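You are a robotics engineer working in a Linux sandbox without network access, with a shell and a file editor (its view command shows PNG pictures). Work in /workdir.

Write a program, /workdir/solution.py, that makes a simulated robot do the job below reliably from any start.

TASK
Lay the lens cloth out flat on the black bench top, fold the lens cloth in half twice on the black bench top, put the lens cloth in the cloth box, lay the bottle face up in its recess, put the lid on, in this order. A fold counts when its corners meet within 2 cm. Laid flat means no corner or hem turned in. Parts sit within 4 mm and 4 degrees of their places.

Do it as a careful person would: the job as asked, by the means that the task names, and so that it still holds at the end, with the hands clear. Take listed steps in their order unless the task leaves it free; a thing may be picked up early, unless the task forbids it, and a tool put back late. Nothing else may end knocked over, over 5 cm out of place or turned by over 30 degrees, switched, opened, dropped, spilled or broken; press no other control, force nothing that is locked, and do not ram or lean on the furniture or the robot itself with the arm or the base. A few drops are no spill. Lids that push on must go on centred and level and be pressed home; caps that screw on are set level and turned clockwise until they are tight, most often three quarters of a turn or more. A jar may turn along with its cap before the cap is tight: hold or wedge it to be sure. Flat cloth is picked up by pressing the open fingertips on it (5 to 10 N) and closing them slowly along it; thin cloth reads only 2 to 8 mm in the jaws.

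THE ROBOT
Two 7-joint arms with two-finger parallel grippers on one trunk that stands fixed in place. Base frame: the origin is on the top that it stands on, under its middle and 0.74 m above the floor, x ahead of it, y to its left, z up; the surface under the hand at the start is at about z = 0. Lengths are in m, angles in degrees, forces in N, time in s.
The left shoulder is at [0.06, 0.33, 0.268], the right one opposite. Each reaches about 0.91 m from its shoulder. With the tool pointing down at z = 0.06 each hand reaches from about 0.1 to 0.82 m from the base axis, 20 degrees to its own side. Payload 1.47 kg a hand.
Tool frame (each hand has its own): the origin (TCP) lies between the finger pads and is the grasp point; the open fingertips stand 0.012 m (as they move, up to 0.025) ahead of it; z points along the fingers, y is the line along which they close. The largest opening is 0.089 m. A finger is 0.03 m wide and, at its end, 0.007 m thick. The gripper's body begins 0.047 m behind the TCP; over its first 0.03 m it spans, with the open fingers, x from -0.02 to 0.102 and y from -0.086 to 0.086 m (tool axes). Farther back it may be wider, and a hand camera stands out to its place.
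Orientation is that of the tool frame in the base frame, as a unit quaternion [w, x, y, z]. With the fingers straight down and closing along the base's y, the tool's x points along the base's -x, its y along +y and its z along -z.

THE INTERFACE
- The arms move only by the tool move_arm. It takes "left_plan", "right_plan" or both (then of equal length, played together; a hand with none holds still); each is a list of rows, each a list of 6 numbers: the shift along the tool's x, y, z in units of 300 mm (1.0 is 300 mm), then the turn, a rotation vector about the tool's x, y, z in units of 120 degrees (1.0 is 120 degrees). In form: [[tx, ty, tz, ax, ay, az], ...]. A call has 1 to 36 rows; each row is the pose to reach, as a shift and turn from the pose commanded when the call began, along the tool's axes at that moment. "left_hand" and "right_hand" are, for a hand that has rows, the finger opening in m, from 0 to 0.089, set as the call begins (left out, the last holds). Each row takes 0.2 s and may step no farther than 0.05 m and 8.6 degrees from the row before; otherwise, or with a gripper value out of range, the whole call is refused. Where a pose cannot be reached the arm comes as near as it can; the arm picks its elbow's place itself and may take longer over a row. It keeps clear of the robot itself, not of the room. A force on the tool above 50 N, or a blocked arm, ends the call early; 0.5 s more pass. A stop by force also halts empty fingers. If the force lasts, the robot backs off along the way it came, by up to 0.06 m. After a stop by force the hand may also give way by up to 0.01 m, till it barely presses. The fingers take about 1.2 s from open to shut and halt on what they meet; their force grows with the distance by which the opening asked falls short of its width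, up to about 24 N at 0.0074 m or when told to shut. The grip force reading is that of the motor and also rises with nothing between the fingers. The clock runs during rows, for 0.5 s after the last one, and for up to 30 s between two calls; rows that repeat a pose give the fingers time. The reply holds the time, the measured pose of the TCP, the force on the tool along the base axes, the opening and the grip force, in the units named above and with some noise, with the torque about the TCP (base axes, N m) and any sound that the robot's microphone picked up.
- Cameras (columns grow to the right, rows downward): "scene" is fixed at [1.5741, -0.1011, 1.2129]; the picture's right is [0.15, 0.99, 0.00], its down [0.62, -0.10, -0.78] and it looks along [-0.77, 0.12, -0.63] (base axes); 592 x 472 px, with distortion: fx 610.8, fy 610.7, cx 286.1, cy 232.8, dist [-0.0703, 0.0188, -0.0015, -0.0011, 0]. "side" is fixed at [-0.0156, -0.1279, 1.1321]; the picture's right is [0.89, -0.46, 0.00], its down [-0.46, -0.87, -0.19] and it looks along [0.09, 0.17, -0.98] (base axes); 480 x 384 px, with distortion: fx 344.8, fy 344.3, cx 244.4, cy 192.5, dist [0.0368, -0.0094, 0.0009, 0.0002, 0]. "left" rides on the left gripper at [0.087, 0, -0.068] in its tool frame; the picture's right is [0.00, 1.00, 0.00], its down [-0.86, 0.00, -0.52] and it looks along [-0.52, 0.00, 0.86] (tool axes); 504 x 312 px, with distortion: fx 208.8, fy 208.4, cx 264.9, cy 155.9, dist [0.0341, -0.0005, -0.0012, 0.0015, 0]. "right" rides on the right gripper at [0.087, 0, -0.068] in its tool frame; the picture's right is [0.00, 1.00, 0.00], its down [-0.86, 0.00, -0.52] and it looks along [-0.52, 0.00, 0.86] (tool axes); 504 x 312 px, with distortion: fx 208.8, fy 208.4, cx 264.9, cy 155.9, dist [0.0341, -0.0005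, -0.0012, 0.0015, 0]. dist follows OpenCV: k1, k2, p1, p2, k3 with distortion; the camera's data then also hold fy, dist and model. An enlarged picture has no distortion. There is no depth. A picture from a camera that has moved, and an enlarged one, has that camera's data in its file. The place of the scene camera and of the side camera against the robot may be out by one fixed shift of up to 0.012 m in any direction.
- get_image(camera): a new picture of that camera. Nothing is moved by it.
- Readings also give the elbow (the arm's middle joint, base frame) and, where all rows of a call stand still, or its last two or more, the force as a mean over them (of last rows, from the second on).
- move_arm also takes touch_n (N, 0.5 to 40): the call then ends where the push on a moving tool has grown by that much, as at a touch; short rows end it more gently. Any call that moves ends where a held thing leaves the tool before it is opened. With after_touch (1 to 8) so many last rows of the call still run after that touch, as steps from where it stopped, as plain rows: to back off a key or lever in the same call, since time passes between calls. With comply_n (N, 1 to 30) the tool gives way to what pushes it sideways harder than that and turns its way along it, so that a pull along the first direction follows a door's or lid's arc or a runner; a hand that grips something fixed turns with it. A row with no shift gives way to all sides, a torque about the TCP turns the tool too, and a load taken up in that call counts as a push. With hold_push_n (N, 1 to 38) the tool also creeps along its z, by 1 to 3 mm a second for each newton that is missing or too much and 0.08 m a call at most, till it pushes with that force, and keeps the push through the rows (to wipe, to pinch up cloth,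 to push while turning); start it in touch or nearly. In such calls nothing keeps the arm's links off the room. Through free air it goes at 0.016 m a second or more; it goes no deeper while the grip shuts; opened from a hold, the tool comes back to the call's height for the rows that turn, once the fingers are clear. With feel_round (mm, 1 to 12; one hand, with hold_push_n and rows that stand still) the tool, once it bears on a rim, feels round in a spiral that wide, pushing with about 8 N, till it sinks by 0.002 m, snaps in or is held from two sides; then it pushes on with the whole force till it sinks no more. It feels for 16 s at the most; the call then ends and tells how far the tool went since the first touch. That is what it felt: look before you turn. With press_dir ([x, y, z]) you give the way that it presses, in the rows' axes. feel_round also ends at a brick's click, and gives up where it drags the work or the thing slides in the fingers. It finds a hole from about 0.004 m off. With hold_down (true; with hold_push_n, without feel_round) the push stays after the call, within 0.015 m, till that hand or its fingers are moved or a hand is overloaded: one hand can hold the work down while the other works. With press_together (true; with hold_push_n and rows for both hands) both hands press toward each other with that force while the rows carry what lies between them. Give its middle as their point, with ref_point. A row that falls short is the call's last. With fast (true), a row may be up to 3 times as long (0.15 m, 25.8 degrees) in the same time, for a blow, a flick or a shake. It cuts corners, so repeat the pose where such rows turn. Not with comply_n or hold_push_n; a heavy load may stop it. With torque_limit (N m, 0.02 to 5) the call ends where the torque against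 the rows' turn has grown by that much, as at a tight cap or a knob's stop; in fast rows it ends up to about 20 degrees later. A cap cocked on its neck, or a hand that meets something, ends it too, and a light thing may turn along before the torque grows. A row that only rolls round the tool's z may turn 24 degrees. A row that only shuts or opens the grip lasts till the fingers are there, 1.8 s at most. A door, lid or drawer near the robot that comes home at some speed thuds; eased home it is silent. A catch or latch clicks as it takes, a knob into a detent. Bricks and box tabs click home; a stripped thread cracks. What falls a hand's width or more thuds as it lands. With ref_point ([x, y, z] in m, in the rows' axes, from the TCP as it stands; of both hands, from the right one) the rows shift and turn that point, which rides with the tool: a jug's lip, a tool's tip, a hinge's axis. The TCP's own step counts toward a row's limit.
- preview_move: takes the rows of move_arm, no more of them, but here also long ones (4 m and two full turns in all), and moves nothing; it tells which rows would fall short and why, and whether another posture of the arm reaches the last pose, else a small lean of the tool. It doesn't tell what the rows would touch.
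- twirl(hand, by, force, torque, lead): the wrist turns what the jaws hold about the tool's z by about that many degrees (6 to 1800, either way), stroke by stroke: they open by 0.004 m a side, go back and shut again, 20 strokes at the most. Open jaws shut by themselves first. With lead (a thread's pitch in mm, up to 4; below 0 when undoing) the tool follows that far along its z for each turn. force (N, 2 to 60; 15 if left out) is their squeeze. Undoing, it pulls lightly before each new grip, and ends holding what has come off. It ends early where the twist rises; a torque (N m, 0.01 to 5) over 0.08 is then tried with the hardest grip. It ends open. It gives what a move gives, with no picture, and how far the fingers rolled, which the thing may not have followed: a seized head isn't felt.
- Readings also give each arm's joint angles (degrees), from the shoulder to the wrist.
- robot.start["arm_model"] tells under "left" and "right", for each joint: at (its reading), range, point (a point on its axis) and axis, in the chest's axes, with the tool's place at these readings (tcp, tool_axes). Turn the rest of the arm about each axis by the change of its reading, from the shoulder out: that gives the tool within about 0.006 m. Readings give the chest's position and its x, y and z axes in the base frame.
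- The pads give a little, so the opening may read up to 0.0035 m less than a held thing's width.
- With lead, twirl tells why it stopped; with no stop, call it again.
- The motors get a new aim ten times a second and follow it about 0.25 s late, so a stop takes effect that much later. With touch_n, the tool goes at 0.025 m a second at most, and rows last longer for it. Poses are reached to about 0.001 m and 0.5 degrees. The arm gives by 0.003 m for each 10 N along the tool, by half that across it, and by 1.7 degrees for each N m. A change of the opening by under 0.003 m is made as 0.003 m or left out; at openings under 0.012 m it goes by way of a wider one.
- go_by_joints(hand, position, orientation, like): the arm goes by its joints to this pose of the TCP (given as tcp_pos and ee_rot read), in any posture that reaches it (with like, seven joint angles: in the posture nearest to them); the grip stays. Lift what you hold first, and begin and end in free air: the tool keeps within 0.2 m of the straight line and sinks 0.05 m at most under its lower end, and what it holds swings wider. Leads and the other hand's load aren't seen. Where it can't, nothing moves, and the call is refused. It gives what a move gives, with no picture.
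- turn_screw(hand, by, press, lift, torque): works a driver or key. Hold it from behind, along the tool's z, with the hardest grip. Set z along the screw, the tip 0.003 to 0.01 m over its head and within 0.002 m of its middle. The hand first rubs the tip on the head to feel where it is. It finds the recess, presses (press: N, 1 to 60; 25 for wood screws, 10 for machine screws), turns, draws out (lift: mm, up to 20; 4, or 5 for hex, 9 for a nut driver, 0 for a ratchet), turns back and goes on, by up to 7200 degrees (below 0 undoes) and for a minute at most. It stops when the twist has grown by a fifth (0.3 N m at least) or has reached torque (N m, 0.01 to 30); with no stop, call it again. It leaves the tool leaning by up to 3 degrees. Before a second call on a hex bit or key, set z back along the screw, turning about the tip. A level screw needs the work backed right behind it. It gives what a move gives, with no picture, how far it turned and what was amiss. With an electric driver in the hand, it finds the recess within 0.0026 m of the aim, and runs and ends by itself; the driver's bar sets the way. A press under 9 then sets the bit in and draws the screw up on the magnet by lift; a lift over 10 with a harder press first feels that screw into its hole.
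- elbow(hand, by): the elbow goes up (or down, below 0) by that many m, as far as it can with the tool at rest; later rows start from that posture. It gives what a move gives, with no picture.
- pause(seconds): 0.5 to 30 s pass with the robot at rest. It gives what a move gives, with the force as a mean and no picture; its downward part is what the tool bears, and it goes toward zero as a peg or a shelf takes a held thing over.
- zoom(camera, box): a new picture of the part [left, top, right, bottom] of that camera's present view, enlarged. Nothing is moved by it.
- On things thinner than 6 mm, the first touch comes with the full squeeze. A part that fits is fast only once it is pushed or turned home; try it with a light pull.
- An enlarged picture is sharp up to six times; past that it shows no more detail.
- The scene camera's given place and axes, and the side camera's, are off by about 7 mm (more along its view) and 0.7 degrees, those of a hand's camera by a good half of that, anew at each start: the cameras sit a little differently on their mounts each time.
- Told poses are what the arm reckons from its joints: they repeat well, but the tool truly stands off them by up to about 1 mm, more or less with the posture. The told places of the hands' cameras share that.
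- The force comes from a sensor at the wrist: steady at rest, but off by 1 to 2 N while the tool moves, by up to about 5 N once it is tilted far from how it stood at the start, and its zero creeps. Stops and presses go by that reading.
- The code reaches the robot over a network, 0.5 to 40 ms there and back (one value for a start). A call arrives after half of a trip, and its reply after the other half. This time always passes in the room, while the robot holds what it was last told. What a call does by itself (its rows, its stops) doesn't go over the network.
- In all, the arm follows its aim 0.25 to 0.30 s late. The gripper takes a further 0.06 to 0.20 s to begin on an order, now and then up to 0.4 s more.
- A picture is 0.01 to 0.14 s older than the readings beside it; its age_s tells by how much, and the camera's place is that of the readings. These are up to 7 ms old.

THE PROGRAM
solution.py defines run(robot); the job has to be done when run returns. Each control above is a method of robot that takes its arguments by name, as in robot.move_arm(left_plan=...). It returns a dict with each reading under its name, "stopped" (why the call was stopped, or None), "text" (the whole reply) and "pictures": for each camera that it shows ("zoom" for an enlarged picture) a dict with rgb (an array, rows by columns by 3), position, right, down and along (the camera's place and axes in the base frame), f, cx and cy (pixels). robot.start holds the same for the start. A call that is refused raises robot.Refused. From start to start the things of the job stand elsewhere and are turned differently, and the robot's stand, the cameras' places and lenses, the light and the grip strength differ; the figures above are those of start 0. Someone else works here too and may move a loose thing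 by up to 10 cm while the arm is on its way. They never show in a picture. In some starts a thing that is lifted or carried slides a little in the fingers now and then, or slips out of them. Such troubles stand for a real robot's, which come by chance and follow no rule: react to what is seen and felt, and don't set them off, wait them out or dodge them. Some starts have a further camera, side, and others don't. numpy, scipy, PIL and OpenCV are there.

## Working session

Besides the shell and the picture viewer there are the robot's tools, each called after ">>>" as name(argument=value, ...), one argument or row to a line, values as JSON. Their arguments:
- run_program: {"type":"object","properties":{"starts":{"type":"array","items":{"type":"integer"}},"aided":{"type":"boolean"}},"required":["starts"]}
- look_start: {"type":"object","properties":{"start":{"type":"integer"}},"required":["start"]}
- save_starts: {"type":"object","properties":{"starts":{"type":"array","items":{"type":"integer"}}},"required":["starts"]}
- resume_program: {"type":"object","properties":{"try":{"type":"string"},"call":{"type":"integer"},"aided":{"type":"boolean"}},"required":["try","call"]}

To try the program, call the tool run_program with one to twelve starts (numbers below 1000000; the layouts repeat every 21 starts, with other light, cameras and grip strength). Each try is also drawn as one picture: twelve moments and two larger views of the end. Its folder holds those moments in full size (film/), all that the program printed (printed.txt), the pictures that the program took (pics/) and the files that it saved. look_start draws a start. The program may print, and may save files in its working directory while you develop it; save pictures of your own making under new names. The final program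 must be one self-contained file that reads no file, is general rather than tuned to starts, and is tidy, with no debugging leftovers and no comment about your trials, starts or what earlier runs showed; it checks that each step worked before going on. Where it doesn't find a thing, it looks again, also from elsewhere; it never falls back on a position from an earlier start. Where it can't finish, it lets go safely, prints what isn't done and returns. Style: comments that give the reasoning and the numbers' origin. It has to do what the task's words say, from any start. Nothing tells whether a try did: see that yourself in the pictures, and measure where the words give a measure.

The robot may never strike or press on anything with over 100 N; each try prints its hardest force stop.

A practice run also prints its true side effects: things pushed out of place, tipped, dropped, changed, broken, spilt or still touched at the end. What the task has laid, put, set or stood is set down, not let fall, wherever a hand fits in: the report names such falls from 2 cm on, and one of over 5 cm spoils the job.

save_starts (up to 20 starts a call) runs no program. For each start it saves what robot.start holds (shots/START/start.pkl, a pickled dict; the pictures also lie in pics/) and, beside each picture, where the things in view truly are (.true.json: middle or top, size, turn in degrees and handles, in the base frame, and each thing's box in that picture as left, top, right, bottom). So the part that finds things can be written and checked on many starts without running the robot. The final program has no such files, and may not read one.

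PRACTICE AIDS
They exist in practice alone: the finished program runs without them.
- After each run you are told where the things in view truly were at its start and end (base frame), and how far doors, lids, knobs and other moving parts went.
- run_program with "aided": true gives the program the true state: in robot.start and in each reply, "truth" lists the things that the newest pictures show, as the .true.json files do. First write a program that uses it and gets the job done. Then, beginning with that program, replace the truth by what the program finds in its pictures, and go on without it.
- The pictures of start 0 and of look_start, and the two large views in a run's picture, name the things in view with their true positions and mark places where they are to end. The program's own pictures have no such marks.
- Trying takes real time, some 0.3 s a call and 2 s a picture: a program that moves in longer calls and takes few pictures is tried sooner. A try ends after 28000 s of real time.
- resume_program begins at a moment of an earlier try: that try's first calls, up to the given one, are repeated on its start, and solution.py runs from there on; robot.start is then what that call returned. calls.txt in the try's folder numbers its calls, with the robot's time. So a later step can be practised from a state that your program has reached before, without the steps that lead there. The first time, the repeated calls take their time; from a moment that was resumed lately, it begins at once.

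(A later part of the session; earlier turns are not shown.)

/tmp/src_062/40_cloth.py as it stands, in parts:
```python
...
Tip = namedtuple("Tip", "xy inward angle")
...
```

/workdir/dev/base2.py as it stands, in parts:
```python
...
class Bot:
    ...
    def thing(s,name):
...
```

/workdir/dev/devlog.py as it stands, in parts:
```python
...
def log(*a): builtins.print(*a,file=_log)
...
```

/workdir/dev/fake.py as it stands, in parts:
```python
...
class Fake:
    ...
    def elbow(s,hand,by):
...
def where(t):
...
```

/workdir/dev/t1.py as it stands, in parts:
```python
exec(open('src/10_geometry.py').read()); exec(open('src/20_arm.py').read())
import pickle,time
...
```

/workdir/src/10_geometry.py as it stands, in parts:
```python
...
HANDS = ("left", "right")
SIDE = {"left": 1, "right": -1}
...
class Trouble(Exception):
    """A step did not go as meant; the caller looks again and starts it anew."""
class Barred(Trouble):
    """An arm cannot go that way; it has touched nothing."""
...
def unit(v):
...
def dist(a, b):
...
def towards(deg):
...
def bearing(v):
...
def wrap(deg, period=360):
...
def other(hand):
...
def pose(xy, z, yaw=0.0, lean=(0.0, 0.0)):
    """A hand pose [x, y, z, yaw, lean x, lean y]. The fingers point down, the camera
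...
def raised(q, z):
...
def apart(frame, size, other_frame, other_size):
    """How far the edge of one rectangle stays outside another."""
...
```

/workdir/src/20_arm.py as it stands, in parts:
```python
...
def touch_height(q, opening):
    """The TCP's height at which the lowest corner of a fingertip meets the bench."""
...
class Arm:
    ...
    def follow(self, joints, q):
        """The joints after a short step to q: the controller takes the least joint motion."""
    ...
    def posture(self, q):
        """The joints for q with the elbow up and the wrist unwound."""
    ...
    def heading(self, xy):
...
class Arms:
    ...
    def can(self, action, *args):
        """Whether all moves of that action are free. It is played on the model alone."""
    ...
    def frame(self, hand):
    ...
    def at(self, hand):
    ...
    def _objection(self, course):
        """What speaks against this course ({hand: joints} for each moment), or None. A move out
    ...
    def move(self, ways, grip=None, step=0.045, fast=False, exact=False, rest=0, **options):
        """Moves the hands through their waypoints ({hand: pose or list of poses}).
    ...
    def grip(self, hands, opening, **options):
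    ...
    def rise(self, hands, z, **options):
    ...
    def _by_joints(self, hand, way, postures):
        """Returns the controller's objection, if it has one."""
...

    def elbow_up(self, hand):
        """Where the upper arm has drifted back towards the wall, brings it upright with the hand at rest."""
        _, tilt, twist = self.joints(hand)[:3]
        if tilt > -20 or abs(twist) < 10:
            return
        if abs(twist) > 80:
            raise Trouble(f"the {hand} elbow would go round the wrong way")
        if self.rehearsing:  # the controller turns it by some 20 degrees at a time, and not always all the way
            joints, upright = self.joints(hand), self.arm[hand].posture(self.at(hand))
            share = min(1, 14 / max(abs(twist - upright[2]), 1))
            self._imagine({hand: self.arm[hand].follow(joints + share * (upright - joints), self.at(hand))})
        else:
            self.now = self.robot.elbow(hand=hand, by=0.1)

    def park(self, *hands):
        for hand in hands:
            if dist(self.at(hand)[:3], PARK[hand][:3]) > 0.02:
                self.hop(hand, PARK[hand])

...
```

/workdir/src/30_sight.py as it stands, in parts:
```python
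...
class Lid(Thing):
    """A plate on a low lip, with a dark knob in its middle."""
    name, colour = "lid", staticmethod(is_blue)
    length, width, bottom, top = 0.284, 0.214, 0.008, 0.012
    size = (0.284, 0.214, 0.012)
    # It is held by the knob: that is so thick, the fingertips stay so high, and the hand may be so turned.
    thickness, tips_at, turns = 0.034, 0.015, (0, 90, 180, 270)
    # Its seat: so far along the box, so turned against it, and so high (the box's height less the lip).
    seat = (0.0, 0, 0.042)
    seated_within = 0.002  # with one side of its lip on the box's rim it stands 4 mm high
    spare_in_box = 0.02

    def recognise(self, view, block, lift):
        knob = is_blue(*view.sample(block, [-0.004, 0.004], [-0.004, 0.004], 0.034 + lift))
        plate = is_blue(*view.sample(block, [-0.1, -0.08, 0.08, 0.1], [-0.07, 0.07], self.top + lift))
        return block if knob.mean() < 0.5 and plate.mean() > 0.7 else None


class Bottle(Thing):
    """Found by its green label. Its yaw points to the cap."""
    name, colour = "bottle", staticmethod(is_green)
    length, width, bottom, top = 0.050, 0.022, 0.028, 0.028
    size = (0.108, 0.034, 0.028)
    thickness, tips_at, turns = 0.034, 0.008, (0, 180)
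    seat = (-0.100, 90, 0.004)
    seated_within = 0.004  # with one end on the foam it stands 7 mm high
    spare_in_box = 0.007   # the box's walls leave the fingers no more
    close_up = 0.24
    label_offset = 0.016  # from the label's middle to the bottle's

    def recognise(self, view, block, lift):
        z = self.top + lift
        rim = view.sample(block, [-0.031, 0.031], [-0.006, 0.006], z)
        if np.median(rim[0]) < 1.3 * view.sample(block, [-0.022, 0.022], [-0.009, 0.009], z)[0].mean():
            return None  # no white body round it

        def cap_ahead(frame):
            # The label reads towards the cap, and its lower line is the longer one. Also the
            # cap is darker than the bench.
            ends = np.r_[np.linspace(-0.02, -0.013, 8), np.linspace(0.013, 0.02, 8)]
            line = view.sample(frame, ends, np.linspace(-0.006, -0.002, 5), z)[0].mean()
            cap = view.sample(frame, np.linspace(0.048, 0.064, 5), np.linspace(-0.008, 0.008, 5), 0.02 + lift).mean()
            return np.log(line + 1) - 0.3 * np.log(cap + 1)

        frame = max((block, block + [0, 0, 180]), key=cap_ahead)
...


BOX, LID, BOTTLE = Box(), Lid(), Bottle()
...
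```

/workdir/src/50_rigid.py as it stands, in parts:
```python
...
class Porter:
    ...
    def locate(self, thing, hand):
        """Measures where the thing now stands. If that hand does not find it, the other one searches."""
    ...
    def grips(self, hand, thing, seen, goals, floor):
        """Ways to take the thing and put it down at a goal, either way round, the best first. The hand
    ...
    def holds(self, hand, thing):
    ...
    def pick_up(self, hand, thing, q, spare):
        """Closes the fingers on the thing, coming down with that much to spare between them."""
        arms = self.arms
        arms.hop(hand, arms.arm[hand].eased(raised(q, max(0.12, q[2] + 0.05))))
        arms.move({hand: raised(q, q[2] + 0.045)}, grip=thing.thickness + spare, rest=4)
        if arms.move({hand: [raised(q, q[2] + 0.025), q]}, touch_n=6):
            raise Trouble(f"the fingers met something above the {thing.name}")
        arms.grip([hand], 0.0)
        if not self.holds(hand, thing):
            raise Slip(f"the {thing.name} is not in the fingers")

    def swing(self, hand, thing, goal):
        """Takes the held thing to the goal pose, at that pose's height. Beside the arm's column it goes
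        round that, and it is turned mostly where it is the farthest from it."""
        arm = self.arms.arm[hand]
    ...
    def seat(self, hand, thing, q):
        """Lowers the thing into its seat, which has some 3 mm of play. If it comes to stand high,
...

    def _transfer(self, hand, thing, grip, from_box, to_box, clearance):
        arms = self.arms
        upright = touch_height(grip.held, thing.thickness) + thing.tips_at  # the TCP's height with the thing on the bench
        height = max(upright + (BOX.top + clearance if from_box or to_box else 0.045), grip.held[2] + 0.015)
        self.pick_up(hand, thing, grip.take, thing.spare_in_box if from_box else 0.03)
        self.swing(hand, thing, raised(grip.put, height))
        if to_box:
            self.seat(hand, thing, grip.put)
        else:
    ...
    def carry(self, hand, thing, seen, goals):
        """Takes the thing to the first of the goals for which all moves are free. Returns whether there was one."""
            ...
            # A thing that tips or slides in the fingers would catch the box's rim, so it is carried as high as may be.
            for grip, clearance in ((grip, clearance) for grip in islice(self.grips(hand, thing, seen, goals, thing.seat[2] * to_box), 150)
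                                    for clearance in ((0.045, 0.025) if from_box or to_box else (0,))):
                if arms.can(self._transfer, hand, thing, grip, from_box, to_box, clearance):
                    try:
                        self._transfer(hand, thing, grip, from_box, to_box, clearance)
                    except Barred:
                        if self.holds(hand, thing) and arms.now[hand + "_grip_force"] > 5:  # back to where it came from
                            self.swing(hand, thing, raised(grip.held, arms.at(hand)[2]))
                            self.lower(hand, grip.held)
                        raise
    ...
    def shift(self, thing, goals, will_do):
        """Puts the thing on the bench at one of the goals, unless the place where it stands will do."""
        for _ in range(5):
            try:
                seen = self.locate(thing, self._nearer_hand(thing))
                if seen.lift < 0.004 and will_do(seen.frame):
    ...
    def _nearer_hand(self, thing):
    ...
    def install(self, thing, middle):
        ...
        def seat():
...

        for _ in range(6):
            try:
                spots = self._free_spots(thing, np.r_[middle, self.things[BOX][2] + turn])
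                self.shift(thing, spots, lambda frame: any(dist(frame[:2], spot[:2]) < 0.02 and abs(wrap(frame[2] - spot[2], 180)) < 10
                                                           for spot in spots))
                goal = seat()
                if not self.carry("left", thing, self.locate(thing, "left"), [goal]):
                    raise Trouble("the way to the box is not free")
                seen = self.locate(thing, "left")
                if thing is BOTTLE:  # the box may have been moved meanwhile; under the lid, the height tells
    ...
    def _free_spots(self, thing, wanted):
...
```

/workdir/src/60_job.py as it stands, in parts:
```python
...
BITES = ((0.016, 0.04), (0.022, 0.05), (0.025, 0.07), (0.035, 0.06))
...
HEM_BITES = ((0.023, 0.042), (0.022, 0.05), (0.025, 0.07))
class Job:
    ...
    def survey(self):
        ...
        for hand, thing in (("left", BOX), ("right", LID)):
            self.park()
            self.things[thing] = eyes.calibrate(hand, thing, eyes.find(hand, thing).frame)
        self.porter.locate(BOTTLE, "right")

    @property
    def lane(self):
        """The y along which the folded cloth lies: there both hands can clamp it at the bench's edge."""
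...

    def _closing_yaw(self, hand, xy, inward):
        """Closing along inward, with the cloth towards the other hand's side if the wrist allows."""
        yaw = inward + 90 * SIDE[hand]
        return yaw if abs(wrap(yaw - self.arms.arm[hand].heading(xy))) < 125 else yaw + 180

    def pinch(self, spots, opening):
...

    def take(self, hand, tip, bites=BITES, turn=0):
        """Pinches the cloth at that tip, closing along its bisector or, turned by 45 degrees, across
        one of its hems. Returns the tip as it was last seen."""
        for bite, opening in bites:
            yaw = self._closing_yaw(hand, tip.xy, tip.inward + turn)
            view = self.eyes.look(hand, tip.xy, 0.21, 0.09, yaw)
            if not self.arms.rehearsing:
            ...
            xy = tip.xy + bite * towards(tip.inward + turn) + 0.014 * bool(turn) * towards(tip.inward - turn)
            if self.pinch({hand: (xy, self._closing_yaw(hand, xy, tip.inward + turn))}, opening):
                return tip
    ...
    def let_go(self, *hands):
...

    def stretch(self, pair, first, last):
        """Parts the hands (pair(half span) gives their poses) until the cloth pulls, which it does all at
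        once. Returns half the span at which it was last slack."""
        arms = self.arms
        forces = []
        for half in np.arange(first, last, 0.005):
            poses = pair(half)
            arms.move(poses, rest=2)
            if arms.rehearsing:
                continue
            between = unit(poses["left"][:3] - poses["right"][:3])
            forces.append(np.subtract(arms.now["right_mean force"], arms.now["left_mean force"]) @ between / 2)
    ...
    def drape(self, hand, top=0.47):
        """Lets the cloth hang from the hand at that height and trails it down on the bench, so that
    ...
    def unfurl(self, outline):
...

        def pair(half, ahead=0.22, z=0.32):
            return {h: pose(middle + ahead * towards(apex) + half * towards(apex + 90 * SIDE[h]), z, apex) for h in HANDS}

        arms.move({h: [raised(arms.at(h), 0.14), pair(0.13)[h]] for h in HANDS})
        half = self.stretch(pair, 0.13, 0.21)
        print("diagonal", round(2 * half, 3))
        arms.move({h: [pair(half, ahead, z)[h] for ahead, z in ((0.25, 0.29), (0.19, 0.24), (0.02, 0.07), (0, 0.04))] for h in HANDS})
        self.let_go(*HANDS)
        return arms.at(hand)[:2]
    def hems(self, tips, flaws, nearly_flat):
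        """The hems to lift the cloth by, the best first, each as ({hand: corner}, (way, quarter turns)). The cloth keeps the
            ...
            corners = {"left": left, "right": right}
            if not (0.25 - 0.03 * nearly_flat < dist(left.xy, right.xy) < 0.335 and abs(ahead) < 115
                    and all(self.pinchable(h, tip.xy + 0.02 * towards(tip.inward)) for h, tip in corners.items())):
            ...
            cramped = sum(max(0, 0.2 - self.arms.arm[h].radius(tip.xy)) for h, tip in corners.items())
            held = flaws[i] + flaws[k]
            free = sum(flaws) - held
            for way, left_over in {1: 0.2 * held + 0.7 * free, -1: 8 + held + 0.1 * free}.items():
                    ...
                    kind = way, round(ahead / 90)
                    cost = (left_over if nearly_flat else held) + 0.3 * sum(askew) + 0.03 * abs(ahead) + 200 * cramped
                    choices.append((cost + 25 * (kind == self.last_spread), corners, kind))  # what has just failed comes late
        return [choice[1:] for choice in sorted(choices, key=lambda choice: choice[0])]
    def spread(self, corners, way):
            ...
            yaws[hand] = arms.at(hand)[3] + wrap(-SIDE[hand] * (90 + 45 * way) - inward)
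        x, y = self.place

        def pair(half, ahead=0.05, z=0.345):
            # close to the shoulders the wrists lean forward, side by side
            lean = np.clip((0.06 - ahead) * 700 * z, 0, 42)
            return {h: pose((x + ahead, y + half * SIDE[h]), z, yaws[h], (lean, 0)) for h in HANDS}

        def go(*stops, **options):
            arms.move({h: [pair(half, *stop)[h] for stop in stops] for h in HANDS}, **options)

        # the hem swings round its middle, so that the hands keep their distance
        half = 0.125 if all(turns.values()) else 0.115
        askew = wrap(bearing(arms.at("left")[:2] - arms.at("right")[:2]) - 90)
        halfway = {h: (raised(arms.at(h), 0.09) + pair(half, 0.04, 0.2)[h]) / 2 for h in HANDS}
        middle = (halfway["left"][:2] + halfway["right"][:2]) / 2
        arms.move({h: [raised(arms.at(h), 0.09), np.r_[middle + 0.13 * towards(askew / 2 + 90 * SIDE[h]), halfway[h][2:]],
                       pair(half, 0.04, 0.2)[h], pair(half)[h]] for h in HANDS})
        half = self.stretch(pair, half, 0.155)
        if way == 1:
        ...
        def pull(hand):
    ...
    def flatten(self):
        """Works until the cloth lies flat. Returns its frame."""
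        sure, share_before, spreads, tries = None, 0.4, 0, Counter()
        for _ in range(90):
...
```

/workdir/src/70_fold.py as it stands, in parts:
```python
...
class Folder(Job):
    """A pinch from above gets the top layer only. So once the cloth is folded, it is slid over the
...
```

```bash
cd /workdir; cp -r src bak/src_066; cat dev/ed.py; cat > /tmp/e.py <<'EOF'
exec(open('dev/ed.py').read())
def rep(path,pairs):
    s=open(path).read()
    for a,b in pairs:
        assert s.count(a)==1,(path,a,s.count(a))
        s=s.replace(a,b)
    open(path,'w').write(s)
s=open('src/20_arm.py').read()
i,j=s.index('    def elbow_up'),s.index('    def park(')
s=s[:i]+'''    def elbow_up(self, hand):
        """Where the upper arm has drifted back towards the wall, brings it upright with the hand at rest.
        That goes by the joints, in steps of 20 degrees, in which the hand strays by a few mm only."""
        arm, q, joints = self.arm[hand], self.at(hand), self.joints(hand)
        if joints[1] > -20 or abs(joints[2]) < 10:
            return
        if abs(joints[2]) > 80:
            raise Trouble(f"the {hand} elbow would go round the wrong way")
        stops = np.linspace(joints, arm.posture(q), 2 + int(abs(joints[2]) / 20))[1:]
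        stops = [arm.follow(angles, q) for angles in stops]
        if self._objection({hand: angles} for angles in stops) is None and self._by_joints(hand, [q] * len(stops), stops):
            self.now = self.robot.elbow(hand=hand, by=0.1)  # the controller's own way, which does a part of it

'''+s[j:]
open('src/20_arm.py','w').write(s)

rep('src/50_rigid.py',[
('''    def _transfer(self, hand, thing, grip, from_box, to_box, clearance):
        arms = self.arms
        upright = touch_height(grip.held, thing.thickness) + thing.tips_at  # the TCP's height with the thing on the bench
        height = max(upright + (BOX.top + clearance if from_box or to_box else 0.045), grip.held[2] + 0.015)
        self.pick_up''','''    def _transfer(self, hand, thing, grip, from_box, to_box, height):
        arms = self.arms
        self.pick_up'''),
('''            for grip, clearance in ((grip, clearance) for grip in islice(self.grips(hand, thing, seen, goals, thing.seat[2] * to_box), 150)
                                    for clearance in ((0.045, 0.025) if from_box or to_box else (0,))):
                if arms.can(self._transfer, hand, thing, grip, from_box, to_box, clearance):
                    try:
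                        self._transfer(hand, thing, grip, from_box, to_box, clearance)
                    except Barred:
                        if self.holds(hand, thing) and arms.now[hand + "_grip_force"] > 5:  # back to where it came from
                            self.swing(hand, thing, raised(grip.held, arms.at(hand)[2]))
''','''            for grip, lift in ((grip, lift) for grip in islice(self.grips(hand, thing, seen, goals, thing.seat[2] * to_box), 150)
                               for lift in ((BOX.top + 0.045, BOX.top + 0.025) if from_box or to_box else (0.045,))):
                height = grip.held[2] + max(lift - seen.lift, 0.015)
                if arms.can(self._transfer, hand, thing, grip, from_box, to_box, height):
                    try:
                        self._transfer(hand, thing, grip, from_box, to_box, height)
                    except Barred:
                        if self.holds(hand, thing) and arms.now[hand + "_grip_force"] > 5:  # back to where it came from
                            arms.rise([hand], height, exact=True)
                            self.swing(hand, thing, raised(grip.held, height))
'''),
('''        for _ in range(5):
            try:
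                seen = self.locate(thing, self._nearer_hand(thing))''','''        for _ in range(10):
            try:
                seen = self.locate(thing, self._nearer_hand(thing))'''),
('''        for _ in range(6):
            try:
                spots = self._free_spots(thing, np.r_[middle, self.things[BOX][2] + turn])
                self.shift(thing, spots, lambda frame: any(dist(frame[:2], spot[:2]) < 0.02 and abs(wrap(frame[2] - spot[2], 180)) < 10
                                                           for spot in spots))
                goal = seat()
                if not self.carry("left", thing, self.locate(thing, "left"), [goal]):
                    raise Trouble("the way to the box is not free")
''','''        def handy(frame):
            return apart(frame, thing.size, self.things[BOX], BOX.size) > 0.02 and any(
                dist(frame[:2], spot[:2]) < slack and abs(wrap(frame[2] - spot[2], 180)) < 500 * slack for spot in spots)

        slack = thing.slack
        for _ in range(12):
            try:
                spots = self._free_spots(thing, np.r_[middle, self.things[BOX][2] + turn])
                self.shift(thing, spots, handy)
                goal = seat()
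                if not self.carry("left", thing, self.locate(thing, "left"), [goal]):
                    slack = 0.02
                    raise Trouble("the way to the box is not free")
'''),
])
rep('src/30_sight.py',[
('''    spare_in_box = 0.02
''','''    spare_in_box = 0.02
    slack = 0.035  # so far from the bench's middle, and 5 degrees askew for each cm of that, it can set out for the box
'''),
('''    close_up = 0.24
''','''    slack = 0.08
    close_up = 0.24
'''),
])
rep('src/60_job.py',[
('''    def _closing_yaw(self, hand, xy, inward):
        """Closing along inward, with the cloth towards the other hand's side if the wrist allows."""
        yaw = inward + 90 * SIDE[hand]
        return yaw if abs(wrap(yaw - self.arms.arm[hand].heading(xy))) < 125 else yaw + 180
''','''    def _closing_yaw(self, hand, xy, inward, later=0):
        """Closing along inward, with the cloth towards the other hand's side if the wrist allows that,
        now and when it has turned on by later."""
        yaws = inward + 90 * SIDE[hand] + np.array([0, 180])
        rolls = wrap(yaws - self.arms.arm[hand].heading(xy))
        return yaws[np.argmin(np.maximum(np.maximum(abs(rolls), abs(rolls + later)), 125))]
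'''),
('''    def take(self, hand, tip, bites=BITES, turn=0):
        """Pinches the cloth at that tip, closing along its bisector or, turned by 45 degrees, across
        one of its hems. Returns the tip as it was last seen."""
        for bite, opening in bites:
            yaw = self._closing_yaw(hand, tip.xy, tip.inward + turn)
''','''    def take(self, hand, tip, bites=BITES, turn=0, later=0):
        """Pinches the cloth at that tip, closing along its bisector or, turned by 45 degrees, across
        one of its hems. The wrist is left free to turn on by later. Returns the tip as it was last seen."""
        for bite, opening in bites:
            yaw = self._closing_yaw(hand, tip.xy, tip.inward + turn, later)
'''),
('''self._closing_yaw(hand, xy, tip.inward + turn))}, opening):''','''self._closing_yaw(hand, xy, tip.inward + turn, later))}, opening):'''),
('''    def stretch(self, pair, first, last):
''','''    def pull(self, reading="force"):
        """How hard the cloth pulls the hands together."""
        if self.arms.rehearsing:
            return 0.0
        between = unit(self.arms.at("left")[:3] - self.arms.at("right")[:3])
        return np.subtract(self.arms.now["right_" + reading], self.arms.now["left_" + reading]) @ between / 2

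    def lift_slack(self, *stops):
        """Moves both hands through these poses, in which a cloth that is rightly held stays slack."""
        for poses in stops:
            self.arms.move(poses)
            if self.pull() > 4:  # twice the sensor's error
                raise Trouble("there is too little cloth between the hands")

    def stretch(self, pair, first, last):
'''),
('''        arms = self.arms
        forces = []
        for half in np.arange(first, last, 0.005):
            poses = pair(half)
            arms.move(poses, rest=2)
            if arms.rehearsing:
                continue
            between = unit(poses["left"][:3] - poses["right"][:3])
            forces.append(np.subtract(arms.now["right_mean force"], arms.now["left_mean force"]) @ between / 2)
            if forces[-1] - forces[0] > 0.9:
                break
''','''        forces = []
        for half in np.arange(first, last, 0.005):
            self.arms.move(pair(half), rest=2)
            forces.append(self.pull("mean force"))
            if forces[-1] > min(forces[0] + 0.9, 2.5):
                break
'''),
('''        def pair(half, ahead=0.22, z=0.32):
            return {h: pose(middle + ahead * towards(apex) + half * towards(apex + 90 * SIDE[h]), z, apex) for h in HANDS}

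        arms.move({h: [raised(arms.at(h), 0.14), pair(0.13)[h]] for h in HANDS})
''','''        def pair(half, ahead=0.19, z=0.32):
            return {h: pose(middle + ahead * towards(0.6 * apex) + half * towards(apex + 90 * SIDE[h]), z, apex) for h in HANDS}

        self.lift_slack({h: [raised(arms.at(h), 0.14), pair(0.13)[h]] for h in HANDS})
'''),
('''        arms.move({h: [pair(half, ahead, z)[h] for ahead, z in ((0.25, 0.29), (0.19, 0.24), (0.02, 0.07), (0, 0.04))] for h in HANDS})
''','''        # Corners that touch down on the bench turn under, so they are let down before it and drawn up over its edge.
        course = ((0.28, 0.32), (0.28, 0.18), (0.19, 0.10), (0.01, 0.06), (-0.015, 0.04))
        arms.move({h: [pair(half, ahead, z)[h] for ahead, z in course] for h in HANDS}, step=0.035)
'''),
('''            if not (0.25 - 0.03 * nearly_flat < dist(left.xy, right.xy) < 0.335 and''','''            if not (0.22 < dist(left.xy, right.xy) < 0.335 and'''),
('''            held = flaws[i] + flaws[k]
''','''            short = max(0, 0.26 - dist(left.xy, right.xy))
            held = flaws[i] + flaws[k]
'''),
(''' + 200 * cramped
''',''' + 200 * cramped + 500 * short
'''),
('''        self.park()
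        for hand in sorted(HANDS, key=lambda h: corners[h].xy[0]):
            inward = self.take(hand, corners[hand], HEM_BITES if turns[hand] else BITES, turns[hand]).inward
            yaws[hand] = arms.at(hand)[3] + wrap(-SIDE[hand] * (90 + 45 * way) - inward)
        x, y = self.place
''','''        x, y = self.place
        self.park()
        for hand in sorted(HANDS, key=lambda h: corners[h].xy[0]):
            # a hand that turned the long way round would wind the cloth about its fingers
            tip, arm, hanging = corners[hand], arms.arm[hand], -SIDE[hand] * (90 + 45 * way)
            later = wrap(hanging - tip.inward) + arm.heading(tip.xy) - arm.heading((x, y + 0.14 * SIDE[hand]))
            tip = self.take(hand, tip, HEM_BITES if turns[hand] else BITES, turns[hand], later)
            yaws[hand] = arms.at(hand)[3] + wrap(hanging - tip.inward)
            if abs(yaws[hand] - arm.heading((x, y + 0.14 * SIDE[hand]))) > 170:
                raise Barred(f"the {hand} wrist cannot turn so far")
'''),
('''        askew = wrap(bearing(arms.at("left")[:2] - arms.at("right")[:2]) - 90)
        halfway = {h: (raised(arms.at(h), 0.09) + pair(half, 0.04, 0.2)[h]) / 2 for h in HANDS}
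        middle = (halfway["left"][:2] + halfway["right"][:2]) / 2
        arms.move({h: [raised(arms.at(h), 0.09), np.r_[middle + 0.13 * towards(askew / 2 + 90 * SIDE[h]), halfway[h][2:]],
                       pair(half, 0.04, 0.2)[h], pair(half)[h]] for h in HANDS})
''','''        hem = arms.at("left")[:2] - arms.at("right")[:2]
        stops = [{h: raised(arms.at(h), 0.09) for h in HANDS}]
        for t in (1 / 3, 2 / 3, 1):
            blend = {h: (1 - t) * stops[0][h] + t * pair(half, 0.04, 0.2)[h] for h in HANDS}
            middle = (blend["left"][:2] + blend["right"][:2]) / 2
            reach = ((1 - t) * min(np.hypot(*hem) / 2, 0.133) + t * half) * towards(90 + (1 - t) * wrap(bearing(hem) - 90))
            stops.append({h: np.r_[middle + SIDE[h] * reach, blend[h][2:]] for h in HANDS})
        self.lift_slack(*stops, pair(half))
'''),
('''sure, share_before, spreads, tries = None, 0.4, 0, Counter()''','''sure, share_before, spreads, tries = None, 0.5, 0, Counter()'''),
])
EOF
python3 /tmp/e.py; sed -n '/^def rep/,/^    open/p' /tmp/e.py >> dev/ed.py; ./mk.sh; cat dev/t37.py; cat dev/t11.py; cat dev/fake.py
```

```text
def edit(p,pairs):
    s=open(p).read()
    for a,b,new in pairs:
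        i=s.index(a); j=s.index(b,i) if b else i+len(a)
        s=s[:i]+new+s[j:]
    open(p,'w').write(s)
exec(open('/workdir/dev/fake.py').read())
import builtins,time
print=lambda *a:None
for yb in (-0.17,-0.07,0.03,0.18):
    J=Folder(Fake(verbose=False)); J.park(); A=J.arms; J.things[BOX]=np.array([0.305,yb+0.35,0]); J.place=np.array([0.3475,min(0.0,yb+0.245-0.1975)])
    J.things[LID]=np.array([0.385,min(J.place[1]-0.345,J.lane-0.287),0]); A.rehearsing=True
    def tr(f,*a):
        b=A.now
        try: f(*a); r='ok'
        except Trouble as e: r=where(e)
        q=A.at('right'); A.now=b; return r,q
    C=corners_of(np.r_[J.place,0],CLOTH,CLOTH); builtins.print('==',yb)
    for nm,c in zip(('FL','NL','NR','FR'),C):
        inw=bearing(J.place-c); yaw=J._closing_yaw('right',c,inw)
        r,q=tr(lambda: J.eyes.look('right',c,0.21,0.08,yaw,yaw+180)); eye=q[:3]+rotation(q).apply(CAMERA)
        builtins.print(nm,r[:40],((c-eye[:2])/eye[2]).round(2),eye[2].round(2),[(h[0],tr(J.knead,h,c,inw,0.026)[0][:14],tr(J.tease,h,Tip(c+0.015*towards(inw),inw,90),0.014)[0][:14]) for h in HANDS])
    tips=[Tip(c,bearing(J.place-c),90) for c in C]
    builtins.print([(w,int(wrap(bearing(c['left'].xy-c['right'].xy)-90)),tr(J.spread,c,w)[0]) for c,(w,_) in J.hems(tips,np.zeros(4),True)])
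exec(open('/workdir/dev/fake.py').read())
class O:
    def __init__(s,v):
        r=corners_of(np.array([XE,LANE,0]),0.16,0.16); s.points=np.vstack([np.linspace(r[i-1],r[i],100) for i in range(4)])
Outline=O; Job=Folder; Fake.n=0
print=lambda *a:None
import builtins
for yb,XE in product((-0.17,-0.07,0.03,0.08,0.13,0.18),(0.42,0.44)):
    J=job(yb); J.place[0]=0.3475; J.eyes.snap=lambda *a:None; LANE=J.lane; J.arms.rehearsing=True
    J.things[LID]=np.array([0.385,min(J.place[1]-0.345,J.lane-0.287),0])
    J.porter.locate=lambda t,h: Sight(J.things[t],0,0)
    for n,f in (('first_fold',np.r_[J.place,0]),('second_fold',np.array([0.345,LANE,0])),('stow',np.array([0.415,LANE,0]))):
        try: J.park(); getattr(J,n)(f)
        except Trouble as t: builtins.print(yb,XE,n,where(t))
    if XE==0.42:
      for th,mid in ((BOTTLE,J.place),(LID,J.place-[0,0.02])):
        J.things[th]=f=np.r_[mid,th.seat[1]]; goal=np.array([0.305+th.seat[0],yb+0.35,th.seat[1]]); J.park()
        builtins.print(yb,th.name,J.porter.carry('left',th,Sight(f,0,None),[goal])); del J.things[th]
exec(open('/workdir/dev/off.py').read())
class Fake:
    class Refused(Exception): pass
    def __init__(s,start=5,verbose=True):
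        s.start=pickle.load(open(f'/workdir/shots/{start}/start.pkl','rb')); s.v=verbose
        ch=np.array(s.start['chest position']); s.arm={h:Arm(h,s.start['arm_model'][h],ch) for h in HANDS}
        s.j={h:np.array(s.start[h+'_joint angles'],float) for h in HANDS}; s.w={h:0.089 for h in HANDS}
    def reply(s):
        r=dict(stopped=None,text='')
        for h in HANDS:
            p,R=s.arm[h].forward(s.j[h])[:2]; x,y,z,w=Rot.from_matrix(R).as_quat()
            r.update({h+'_tcp_pos':p,h+'_ee_rot':[w,x,y,z],h+'_joint angles':s.j[h],h+'_gripper_width':max(s.w[h],0.002),h+'_grip_force':20*(s.w[h]<0.003),h+'_mean force':[0,0,0],h+'_force':[0,0,0]})
        return r
    def get_image(s,camera): return s.start
    def go_by_joints(s,hand,like,**k): s.j[hand]=np.array(like); return s.reply()
    def elbow(s,hand,by):
        arm=s.arm[hand]; j=s.j[hand]; p,R=arm.forward(j)[:2]; q=pose_of(p,Rot.from_matrix(R))
        for _ in range(60):
            tcp,rot,pts,ax=arm.forward(j); n=np.linalg.svd(np.vstack([np.cross(ax,tcp-pts).T,ax.T]))[2][-1]
            c=[arm.follow(j+d*n,q) for d in (-3,3)]; z=[arm.forward(x)[2][3][2] for x in c]
            if max(z)<=pts[3][2]: break
            j=c[int(np.argmax(z))]
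        s.j[hand]=j; return s.reply()
    def move_arm(s,**k):
        for h in HANDS:
            if h+'_plan' in k:
                p,R=s.arm[h].forward(s.j[h])[:2]; R=Rot.from_matrix(R)
                for row in k[h+'_plan']:
                    q=pose_of(p+R.apply(np.array(row[:3])*0.3),R*Rot.from_rotvec(np.array(row[3:])*120,degrees=True)); s.j[h]=s.arm[h].follow(s.j[h],q)
                s.w[h]=k.get(h+'_hand',s.w[h])
                if s.v and len(k[h+'_plan'])>3: print('  ',h,q.round(2),s.j[h].round().astype(int),'room %.3f'%s.arm[h].room(s.j[h]))
        return s.reply()
def job(yb,verbose=False):
    J=Job(Fake(verbose=verbose)); J.park(); J.things.update({BOX:np.array([0.305,yb+0.35,0])})
    J.place=np.array([0.3425,min(0.0,yb+0.35-0.3025)])
    def take(hand,tip,bites=None):
        A=J.arms; yaw=J._closing_yaw(hand,tip.xy,tip.inward); A.hop(hand,A.view_pose(hand,tip.xy,0.21,[yaw]))
        xy=tip.xy+0.016*towards(tip.inward); J.pinch({hand:(xy,yaw)},0.04); print('   take',hand,A.at(hand).round(2)); return tip
    J.take=take
    return J

def layout(s):
    T={}
    for f in glob.glob(f'/workdir/shots/{s}/pics/*.true.json'):
        for t in json.load(open(f))['things']:
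            if 'centre' in t: T[t['name']]=t
    l=T['box lid']; b=T['cleaner bottle']
    return T['cloth box']['centre'][1]-0.35,np.r_[l['centre'][:2],l['yaw']+90],np.r_[b['centre'][:2],b['yaw']]
def where(t):
    import traceback; return str(t)+' '+str([(f.name,f.lineno) for f in traceback.extract_tb(t.__traceback__)][1:4])
def why(A,h,j):
    arm=A.arm[h]; b=arm.balls(j)
    d=dict(wall=(b[:,0]-WALL_X-b[:,3]),pole=np.hypot(b[:,0],b[:,1])-POLE_RADIUS-b[:,3])
    o={k:(round(v.min(),3),int(v.argmin())) for k,v in d.items()}; o['col']=round(gap_between(b[:4],b[-7:]),3); o['cam']=round(b[-1,2]-b[-1,3],3); o['all']=round(A.room(h,j),3); o['gap']=round(A.gap({h:j}),3)
    return {k:(tuple(map(float,v)) if isinstance(v,tuple) else float(v)) for k,v in o.items()}
```

```bash
cd /workdir; cat > dev/t55.py <<'EOF'
exec(open('/workdir/dev/fake.py').read())
import builtins
print=lambda *a:None
# unfurl tail feasibility
for yb in (-0.17,-0.07,-0.05,0.03,0.08,0.13,0.18):
    J=Folder(Fake(verbose=False)); J.park(); A=J.arms; J.things[BOX]=np.array([0.305,yb+0.35,0]); J.place=np.array([0.3475,min(0.0,yb+0.245-0.1975)])
    J.things[LID]=np.array([0.385,min(J.place[1]-0.345,J.lane-0.287),0]); A.rehearsing=True
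    hand="right" if J.place[1] > -0.04 else "left"; side=SIDE[hand]; y=J.place[1]
    for half in (0.14,0.17,0.19):
      try:
        J.park(); J.take(hand,Tip(np.array([0.37,y-side*0.02]),90*side,60)); J.drape(hand)
        J.take(other(hand),Tip(np.array([0.34,y+side*0.02]),0 if half<0.18 else 180,170))
        apex=35*side; middle = J.place - [0.055, 0.03 * (hand == "left")]
        def pair(half, ahead=0.19, z=0.32):
            return {h: pose(middle + ahead * towards(0.6 * apex) + half * towards(apex + 90 * SIDE[h]), z, apex) for h in HANDS}
        J.lift_slack({h: [raised(A.at(h), 0.14), pair(0.13)[h]] for h in HANDS}); A.move(pair(half))
        out=[]
        for ahead,z in ((0.28, 0.32), (0.28, 0.18), (0.19, 0.10), (0.01, 0.06), (-0.015, 0.04)):
            A.move(pair(half,ahead,z),step=0.035); out.append([int(np.hypot(*A.at(h)[4:])) for h in HANDS])
        J.let_go(*HANDS)
        builtins.print(yb,half,hand,out,A.at(hand).round(2))
      except Trouble as t: builtins.print(yb,half,where(t))
EOF
(python3 dev/t55.py &) ; python3 dev/t37.py | grep -v '^[FN][LR]'; python3 dev/t11.py
```

```text
-0.17 0.14 left [[0, 0], [0, 0], [0, 0], [0, 0], [0, 0]] [ 0.2  -0.04  0.12 35.   -0.   -0.  ]
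-0.17 0.17 left [[0, 0], [0, 0], [0, 0], [0, 0], [0, 0]] [ 0.18 -0.02  0.12 35.    0.    0.  ]
-0.17 0.19 left [[0, 0], [0, 0], [0, 0], [0, 0], [0, 0]] [ 0.17 -0.    0.12 35.    0.    0.  ]
-0.07 0.14 right [[8, 0], [0, 0], [0, 0], [0, 0], [0, 0]] [  0.2   -0.13   0.12 -35.     2.29   3.28]
-0.07 0.17 right [[8, 0], [0, 0], [0, 0], [0, 1], [0, 2]] [  0.18  -0.16   0.12 -35.     6.58   9.43]
-0.07 0.19 right [[9, 0], [0, 0], [0, 0], [0, 7], [0, 6]] [  0.17  -0.17   0.12 -35.     9.15  13.12]
-0.05 0.14 right [[6, 0], [0, 0], [0, 0], [0, 0], [0, 0]] [  0.2   -0.11   0.12 -35.    -0.     0.  ]
-0.05 0.17 right [[7, 0], [0, 0], [0, 0], [0, 0], [0, 0]] [  0.18  -0.14   0.12 -35.     3.18   5.09]
-0.05 0.19 right [[7, 0], [0, 0], [0, 0], [0, 1], [0, 3]] [  0.17  -0.15   0.12 -35.     5.79   9.35]
0.03 0.14 right [[6, 0], [0, 0], [0, 0], [0, 0], [0, 0]] [  0.2   -0.11   0.12 -35.    -0.     0.  ]
0.03 0.17 right [[6, 0], [0, 0], [0, 0], [0, 0], [0, 0]] [  0.18  -0.13   0.12 -35.     2.89   4.68]
0.03 0.19 right [[7, 0], [0, 0], [0, 0], [0, 0], [0, 2]] [  0.17  -0.15   0.12 -35.     5.21   8.54]
0.08 0.14 right [[6, 0], [0, 0], [0, 0], [0, 0], [0, 0]] [  0.2   -0.11   0.12 -35.    -0.     0.  ]
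0.08 0.17 right [[6, 0], [0, 0], [0, 0], [0, 0], [0, 0]] [  0.18  -0.13   0.12 -35.     2.89   4.68]
0.08 0.19 right [[7, 0], [0, 0], [0, 0], [0, 0], [0, 2]] [  0.17  -0.15   0.12 -35.     5.21   8.54]
0.13 0.14 right [[6, 0], [0, 0], [0, 0], [0, 0], [0, 0]] [  0.2   -0.11   0.12 -35.    -0.     0.  ]
0.13 0.17 right [[6, 0], [0, 0], [0, 0], [0, 0], [0, 0]] [  0.18  -0.13   0.12 -35.     2.89   4.68]
0.13 0.19 right [[7, 0], [0, 0], [0, 0], [0, 0], [0, 2]] [  0.17  -0.15   0.12 -35.     5.21   8.54]
0.18 0.14 right [[6, 0], [0, 0], [0, 0], [0, 0], [0, 0]] [  0.2   -0.11   0.12 -35.    -0.     0.  ]
0.18 0.17 right [[6, 0], [0, 0], [0, 0], [0, 0], [0, 0]] [  0.18  -0.13   0.12 -35.     2.89   4.68]
0.18 0.19 right [[7, 0], [0, 0], [0, 0], [0, 0], [0, 2]] [  0.17  -0.15   0.12 -35.     5.21   8.54]
== -0.17
[(1, 0, 'ok'), (1, 90, 'ok'), (-1, -90, 'ok')]
== -0.07
[(1, 0, 'ok'), (1, 90, 'ok'), (1, -90, 'ok'), (-1, 0, 'ok'), (-1, -90, 'ok'), (-1, 90, 'ok')]
== 0.03
[(1, 0, 'ok'), (1, 90, 'ok'), (1, -90, 'ok'), (-1, 0, 'ok'), (-1, -90, 'ok'), (-1, 90, 'ok')]
== 0.18
[(1, 0, 'ok'), (1, 90, 'ok'), (1, -90, 'ok'), (-1, 0, 'ok'), (-1, -90, 'ok'), (-1, 90, 'ok')]
-0.17 bottle True
-0.17 lid True
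-0.07 bottle True
-0.07 lid True
0.03 bottle True
0.03 lid True
0.08 bottle True
0.08 lid True
0.13 bottle True
0.13 lid True
0.18 bottle True
0.18 lid True
```

```bash
cd /workdir; cat > dev/t56.py <<'EOF'
import re,glob,sys,numpy as np
rows=[]
for d in sorted(sum([glob.glob('runs/%s_start*'%r) for r in sys.argv[1:]],[])):
    T=open(d+'/log.txt').read()
    for m in re.finditer(r'BEGIN (first_fold|second_fold|stow) \d+|PRINT TRUE miss ([\d.]+)\n(\[\[.*?\]\])\nPRINT fold (\[.*?\]) ([\d.]+) \[(.*?)\] \[(.*?)\]',T,re.S):
        if m.group(1): st=m.group(1); continue
        c=np.array(re.findall(r'-?[\d.]+',m.group(3)),float).reshape(4,3)*1000
        D=np.linalg.norm(c[:,None,:2]-c[None,:,:2],axis=2)
        xy=np.sort(D,axis=1)[:,1].max() if D.max()>100 else D.max()
        g=np.array(m.group(6).split(),float); e=np.array(m.group(7).split(),float); s=float(m.group(5))*1000
        rows.append((st,float(m.group(2))*1000,xy,s,g.max(),e.max(),e.min(),d[5:]))
for st in ('first_fold','second_fold','stow'):
    print(st)
    for r in sorted(r for r in rows if r[0]==st): print('  3d %3.0f xy %3.0f | stray %4.1f gap %3.0f ex %3.0f %3.0f | %s %s'%(*r[1:],'REJ' if max(r[3:6])>13.5 or r[6]<-26 else ''))
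EOF
python3 dev/t56.py 063 064 065 066
```

```text
Traceback (most recent call last):
  File "/workdir/dev/t56.py", line 7, in <module>
    c=np.array(re.findall(r'-?[\d.]+',m.group(3)),float).reshape(4,3)*1000
      ~~~~~~~~~~~~~~~~~~~~~~~~~~~~~~~~~~~~~~~~~~~~~~~~~~~~~~~~~~^^^^^
ValueError: cannot reshape array of size 1761 into shape (4,3)
```

```bash
cd /workdir; grep -A6 "TRUE miss" runs/066_start91/log.txt | head -30; grep -A6 "TRUE miss" runs/063_start70/log.txt | head -8
```

```text
PRINT TRUE miss 0.010
[[ 0.506 -0.025  0.004]
 [ 0.504 -0.03   0.002]
 [ 0.186 -0.032  0.004]
 [ 0.195 -0.027  0.002]]
PRINT fold [ 0.346 -0.104  0.365] 0.0057 [4. 8. 0. 1.] [7. 2. 4. 2.]
BEGIN second_fold 181
--
PRINT TRUE miss 0.011
[[ 0.487 -0.006  0.004]
 [ 0.491 -0.01   0.003]
 [ 0.491 -0.016  0.001]
 [ 0.483 -0.013  0.002]]
PRINT fold [ 0.415 -0.093 93.876] 0.0038 [2. 2. 6. 5.] [ 4.  6. 10.  6.]
BEGIN stow 216
--
PRINT TRUE miss 0.012
[[0.411 0.263 0.011]
 [0.416 0.262 0.01 ]
 [0.414 0.262 0.006]
 [0.408 0.27  0.006]]
PRINT fold [ 0.338  0.183 93.057] 0.0046 [0. 1. 5. 6.] [-0.  1.  5.  7.]
PRINT stowed [-0.005  0.004]
PRINT TRUE miss 0.009
[[ 0.502 -0.028  0.014]
 [ 0.496 -0.034  0.01 ]
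 [ 0.185 -0.027  0.001]
 [ 0.192 -0.023  0.003]]
[#186 332s real 718] go_by_joints {}
     right [  0.47    0.005   0.109 -45.044 -11.888  12.148] F [0.5, -0.3, -0.7] w 0.0889 0.0 j [43, 19, 2, 112, -23, 50, 105]
--
```

```bash
cd /workdir; sed -i 's/(\\\[\\\[\.\*?\\\]\\\])/(\\[\\[[^a-z]*?\\]\\])/' dev/t56.py; grep -n finditer dev/t56.py | cut -c1-200; python3 dev/t56.py 062 063 064 065 066
```

```text
5:    for m in re.finditer(r'BEGIN (first_fold|second_fold|stow) \d+|PRINT TRUE miss ([\d.]+)\n(\[\[[^a-z]*?\]\])\nPRINT fold (\[.*?\]) ([\d.]+) \[(.*?)\] \[(.*?)\]',T,re.S):
first_fold
  3d   5 xy   5 | stray  6.3 gap   9 ex   8  -0 | 065_start79 
  3d   7 xy   5 | stray  5.4 gap   7 ex   7   3 | 065_start88 
  3d   7 xy   7 | stray  4.3 gap   6 ex   7  -0 | 066_start96 
  3d   7 xy   7 | stray  5.7 gap   9 ex   8   1 | 062_start57 
  3d   8 xy   8 | stray  6.0 gap   9 ex   8   1 | 065_start80 
  3d   8 xy   8 | stray  4.1 gap   6 ex   8   1 | 066_start100 
  3d   8 xy   8 | stray  8.0 gap   9 ex  10   2 | 066_start99 
  3d   9 xy   8 | stray  4.0 gap   6 ex   9   2 | 062_start63 
  3d   9 xy   8 | stray  3.1 gap   5 ex   6   2 | 066_start92 
  3d   9 xy   9 | stray  4.2 gap   7 ex   9   3 | 066_start90 
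  3d   9 xy   9 | stray  5.6 gap   8 ex   8   1 | 062_start55 
  3d  10 xy   8 | stray  6.2 gap   9 ex   7   3 | 062_start58 
  3d  10 xy   9 | stray  5.6 gap   8 ex   9   2 | 062_start64 
  3d  10 xy   9 | stray  3.3 gap   6 ex   9   2 | 066_start95 
  3d  10 xy  10 | stray  5.8 gap   9 ex  12   1 | 066_start101 
  3d  10 xy  10 | stray  5.7 gap   8 ex   7   2 | 066_start91 
  3d  11 xy   9 | stray  4.3 gap   6 ex   7  -0 | 065_start84 
  3d  12 xy  10 | stray  5.5 gap   8 ex   7   2 | 062_start60 
  3d  13 xy  10 | stray  4.1 gap   6 ex   8   1 | 062_start60 
  3d  15 xy   8 | stray  3.7 gap   5 ex   8   3 | 062_start65 
  3d  17 xy   6 | stray  6.8 gap  10 ex   8   1 | 062_start62 
  3d  17 xy   9 | stray 17.5 gap   7 ex   7  -0 | 066_start98 REJ
  3d  21 xy  18 | stray  7.5 gap  11 ex  10   3 | 062_start61 
  3d  22 xy  21 | stray  8.2 gap  11 ex  11   1 | 062_start54 
  3d  24 xy  21 | stray  5.2 gap   6 ex   8   2 | 065_start81 
  3d  25 xy  25 | stray  8.8 gap  14 ex   7  -5 | 065_start85 REJ
  3d  26 xy  26 | stray  3.6 gap   5 ex   9   2 | 065_start89 
  3d  27 xy  25 | stray  4.0 gap   7 ex   7   2 | 065_start82 
  3d  28 xy  25 | stray 13.8 gap  16 ex  23  -4 | 066_start93 REJ
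  3d  28 xy  27 | stray  6.7 gap   6 ex   6  -6 | 066_start93 
second_fold
  3d   8 xy   6 | stray  5.6 gap   8 ex   9   4 | 066_start96 
  3d   8 xy   8 | stray  2.2 gap   4 ex   7   5 | 062_start65 
  3d   9 xy   8 | stray  6.0 gap   9 ex  10   5 | 065_start80 
  3d  11 xy   9 | stray  3.8 gap   5 ex   7   2 | 065_start84 
  3d  11 xy  10 | stray  1.8 gap   3 ex   7   2 | 066_start99 
  3d  11 xy  11 | stray  3.8 gap   6 ex  10   4 | 066_start91 
  3d  11 xy  11 | stray  4.7 gap   7 ex  11   4 | 066_start90 
  3d  12 xy  10 | stray  4.0 gap   6 ex   7   2 | 062_start62 
  3d  12 xy  11 | stray  3.6 gap   6 ex  11   2 | 066_start92 
  3d  12 xy  11 | stray  5.0 gap   7 ex   8   2 | 062_start57 
  3d  13 xy   9 | stray  7.0 gap   9 ex  10   3 | 065_start88 
  3d  13 xy  10 | stray  1.5 gap   2 ex   5   3 | 062_start60 
  3d  14 xy   6 | stray  4.2 gap   5 ex   6   5 | 065_start79 
  3d  14 xy   9 | stray  3.9 gap   6 ex   7   3 | 066_start101 
  3d  14 xy  13 | stray  1.3 gap   5 ex   7   1 | 062_start54 
  3d  14 xy  13 | stray  4.4 gap   7 ex   8   3 | 062_start64 
  3d  14 xy  14 | stray  4.3 gap   6 ex   6   3 | 062_start63 
  3d  16 xy  13 | stray  3.4 gap   5 ex   8   2 | 062_start55 
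  3d  16 xy  13 | stray  5.1 gap   7 ex  10   2 | 066_start100 
  3d  16 xy  15 | stray  2.7 gap   4 ex   5   2 | 062_start60 
  3d  19 xy  14 | stray  6.2 gap   8 ex   8   2 | 065_start82 
  3d  24 xy  21 | stray  4.8 gap   7 ex   8   4 | 065_start89 
  3d  26 xy  26 | stray 11.8 gap  15 ex  13  -2 | 066_start93 REJ
  3d  31 xy  25 | stray  2.2 gap   4 ex   7   3 | 065_start81 
  3d  53 xy  27 | stray  1.9 gap  14 ex  10   0 | 062_start61 REJ
stow
  3d   8 xy   8 | stray  1.9 gap   3 ex   3  -1 | 066_start90 
  3d   9 xy   9 | stray  3.3 gap   5 ex   4   1 | 065_start80 
  3d   9 xy   9 | stray 10.6 gap   7 ex   8 -21 | 063_start72 
  3d  10 xy   9 | stray  2.5 gap   3 ex   7 -13 | 062_start65 
  3d  10 xy   9 | stray  3.8 gap   5 ex   4  -0 | 065_start84 
  3d  12 xy  10 | stray  4.7 gap   6 ex   2  -1 | 066_start92 
  3d  12 xy  11 | stray  4.6 gap   6 ex   7  -0 | 066_start91 
  3d  12 xy  12 | stray  9.3 gap   5 ex   6 -13 | 062_start54 
  3d  13 xy   7 | stray  2.4 gap   3 ex   5  -2 | 066_start96 
  3d  13 xy   8 | stray  3.6 gap   4 ex   2   1 | 065_start79 
  3d  13 xy  11 | stray  5.6 gap   7 ex   7  -6 | 063_start70 
  3d  13 xy  12 | stray  4.8 gap   5 ex   6 -13 | 063_start69 
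  3d  15 xy   8 | stray  3.0 gap   4 ex   5  -2 | 063_start73 
  3d  15 xy  11 | stray  2.6 gap   3 ex   2  -1 | 066_start100 
  3d  16 xy  10 | stray  2.4 gap   2 ex   3   1 | 065_start88 
  3d  16 xy  12 | stray  5.8 gap   5 ex   4   0 | 062_start63 
  3d  16 xy  15 | stray  3.1 gap   4 ex   2  -5 | 065_start82 
  3d  17 xy  13 | stray  3.2 gap   4 ex   4   0 | 062_start64 
  3d  18 xy  13 | stray  8.3 gap   7 ex   6  -9 | 066_start101 
  3d  19 xy  15 | stray  6.6 gap   9 ex   6  -1 | 062_start55 
  3d  21 xy  14 | stray  5.1 gap   7 ex   5  -5 | 063_start75 
  3d  21 xy  14 | stray  2.0 gap   2 ex   4   0 | 063_start76 
  3d  21 xy  18 | stray  7.4 gap   8 ex   7  -2 | 062_start62 
  3d  22 xy  20 | stray 10.9 gap  12 ex   8  -2 | 066_start99 
  3d  22 xy  20 | stray  1.4 gap   2 ex   1  -1 | 063_start71 
  3d  23 xy  17 | stray  2.7 gap   4 ex   2  -5 | 063_start68 
  3d  23 xy  22 | stray 18.7 gap  24 ex   6  -5 | 063_start73 REJ
  3d  24 xy  24 | stray 11.1 gap  13 ex  16   1 | 065_start89 REJ
  3d  25 xy  24 | stray 10.1 gap  12 ex  16   1 | 062_start60 REJ
  3d  33 xy  28 | stray 26.3 gap  34 ex  19 -14 | 062_start61 REJ
  3d  35 xy  29 | stray  5.2 gap   3 ex   1  -2 | 065_start81 
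```

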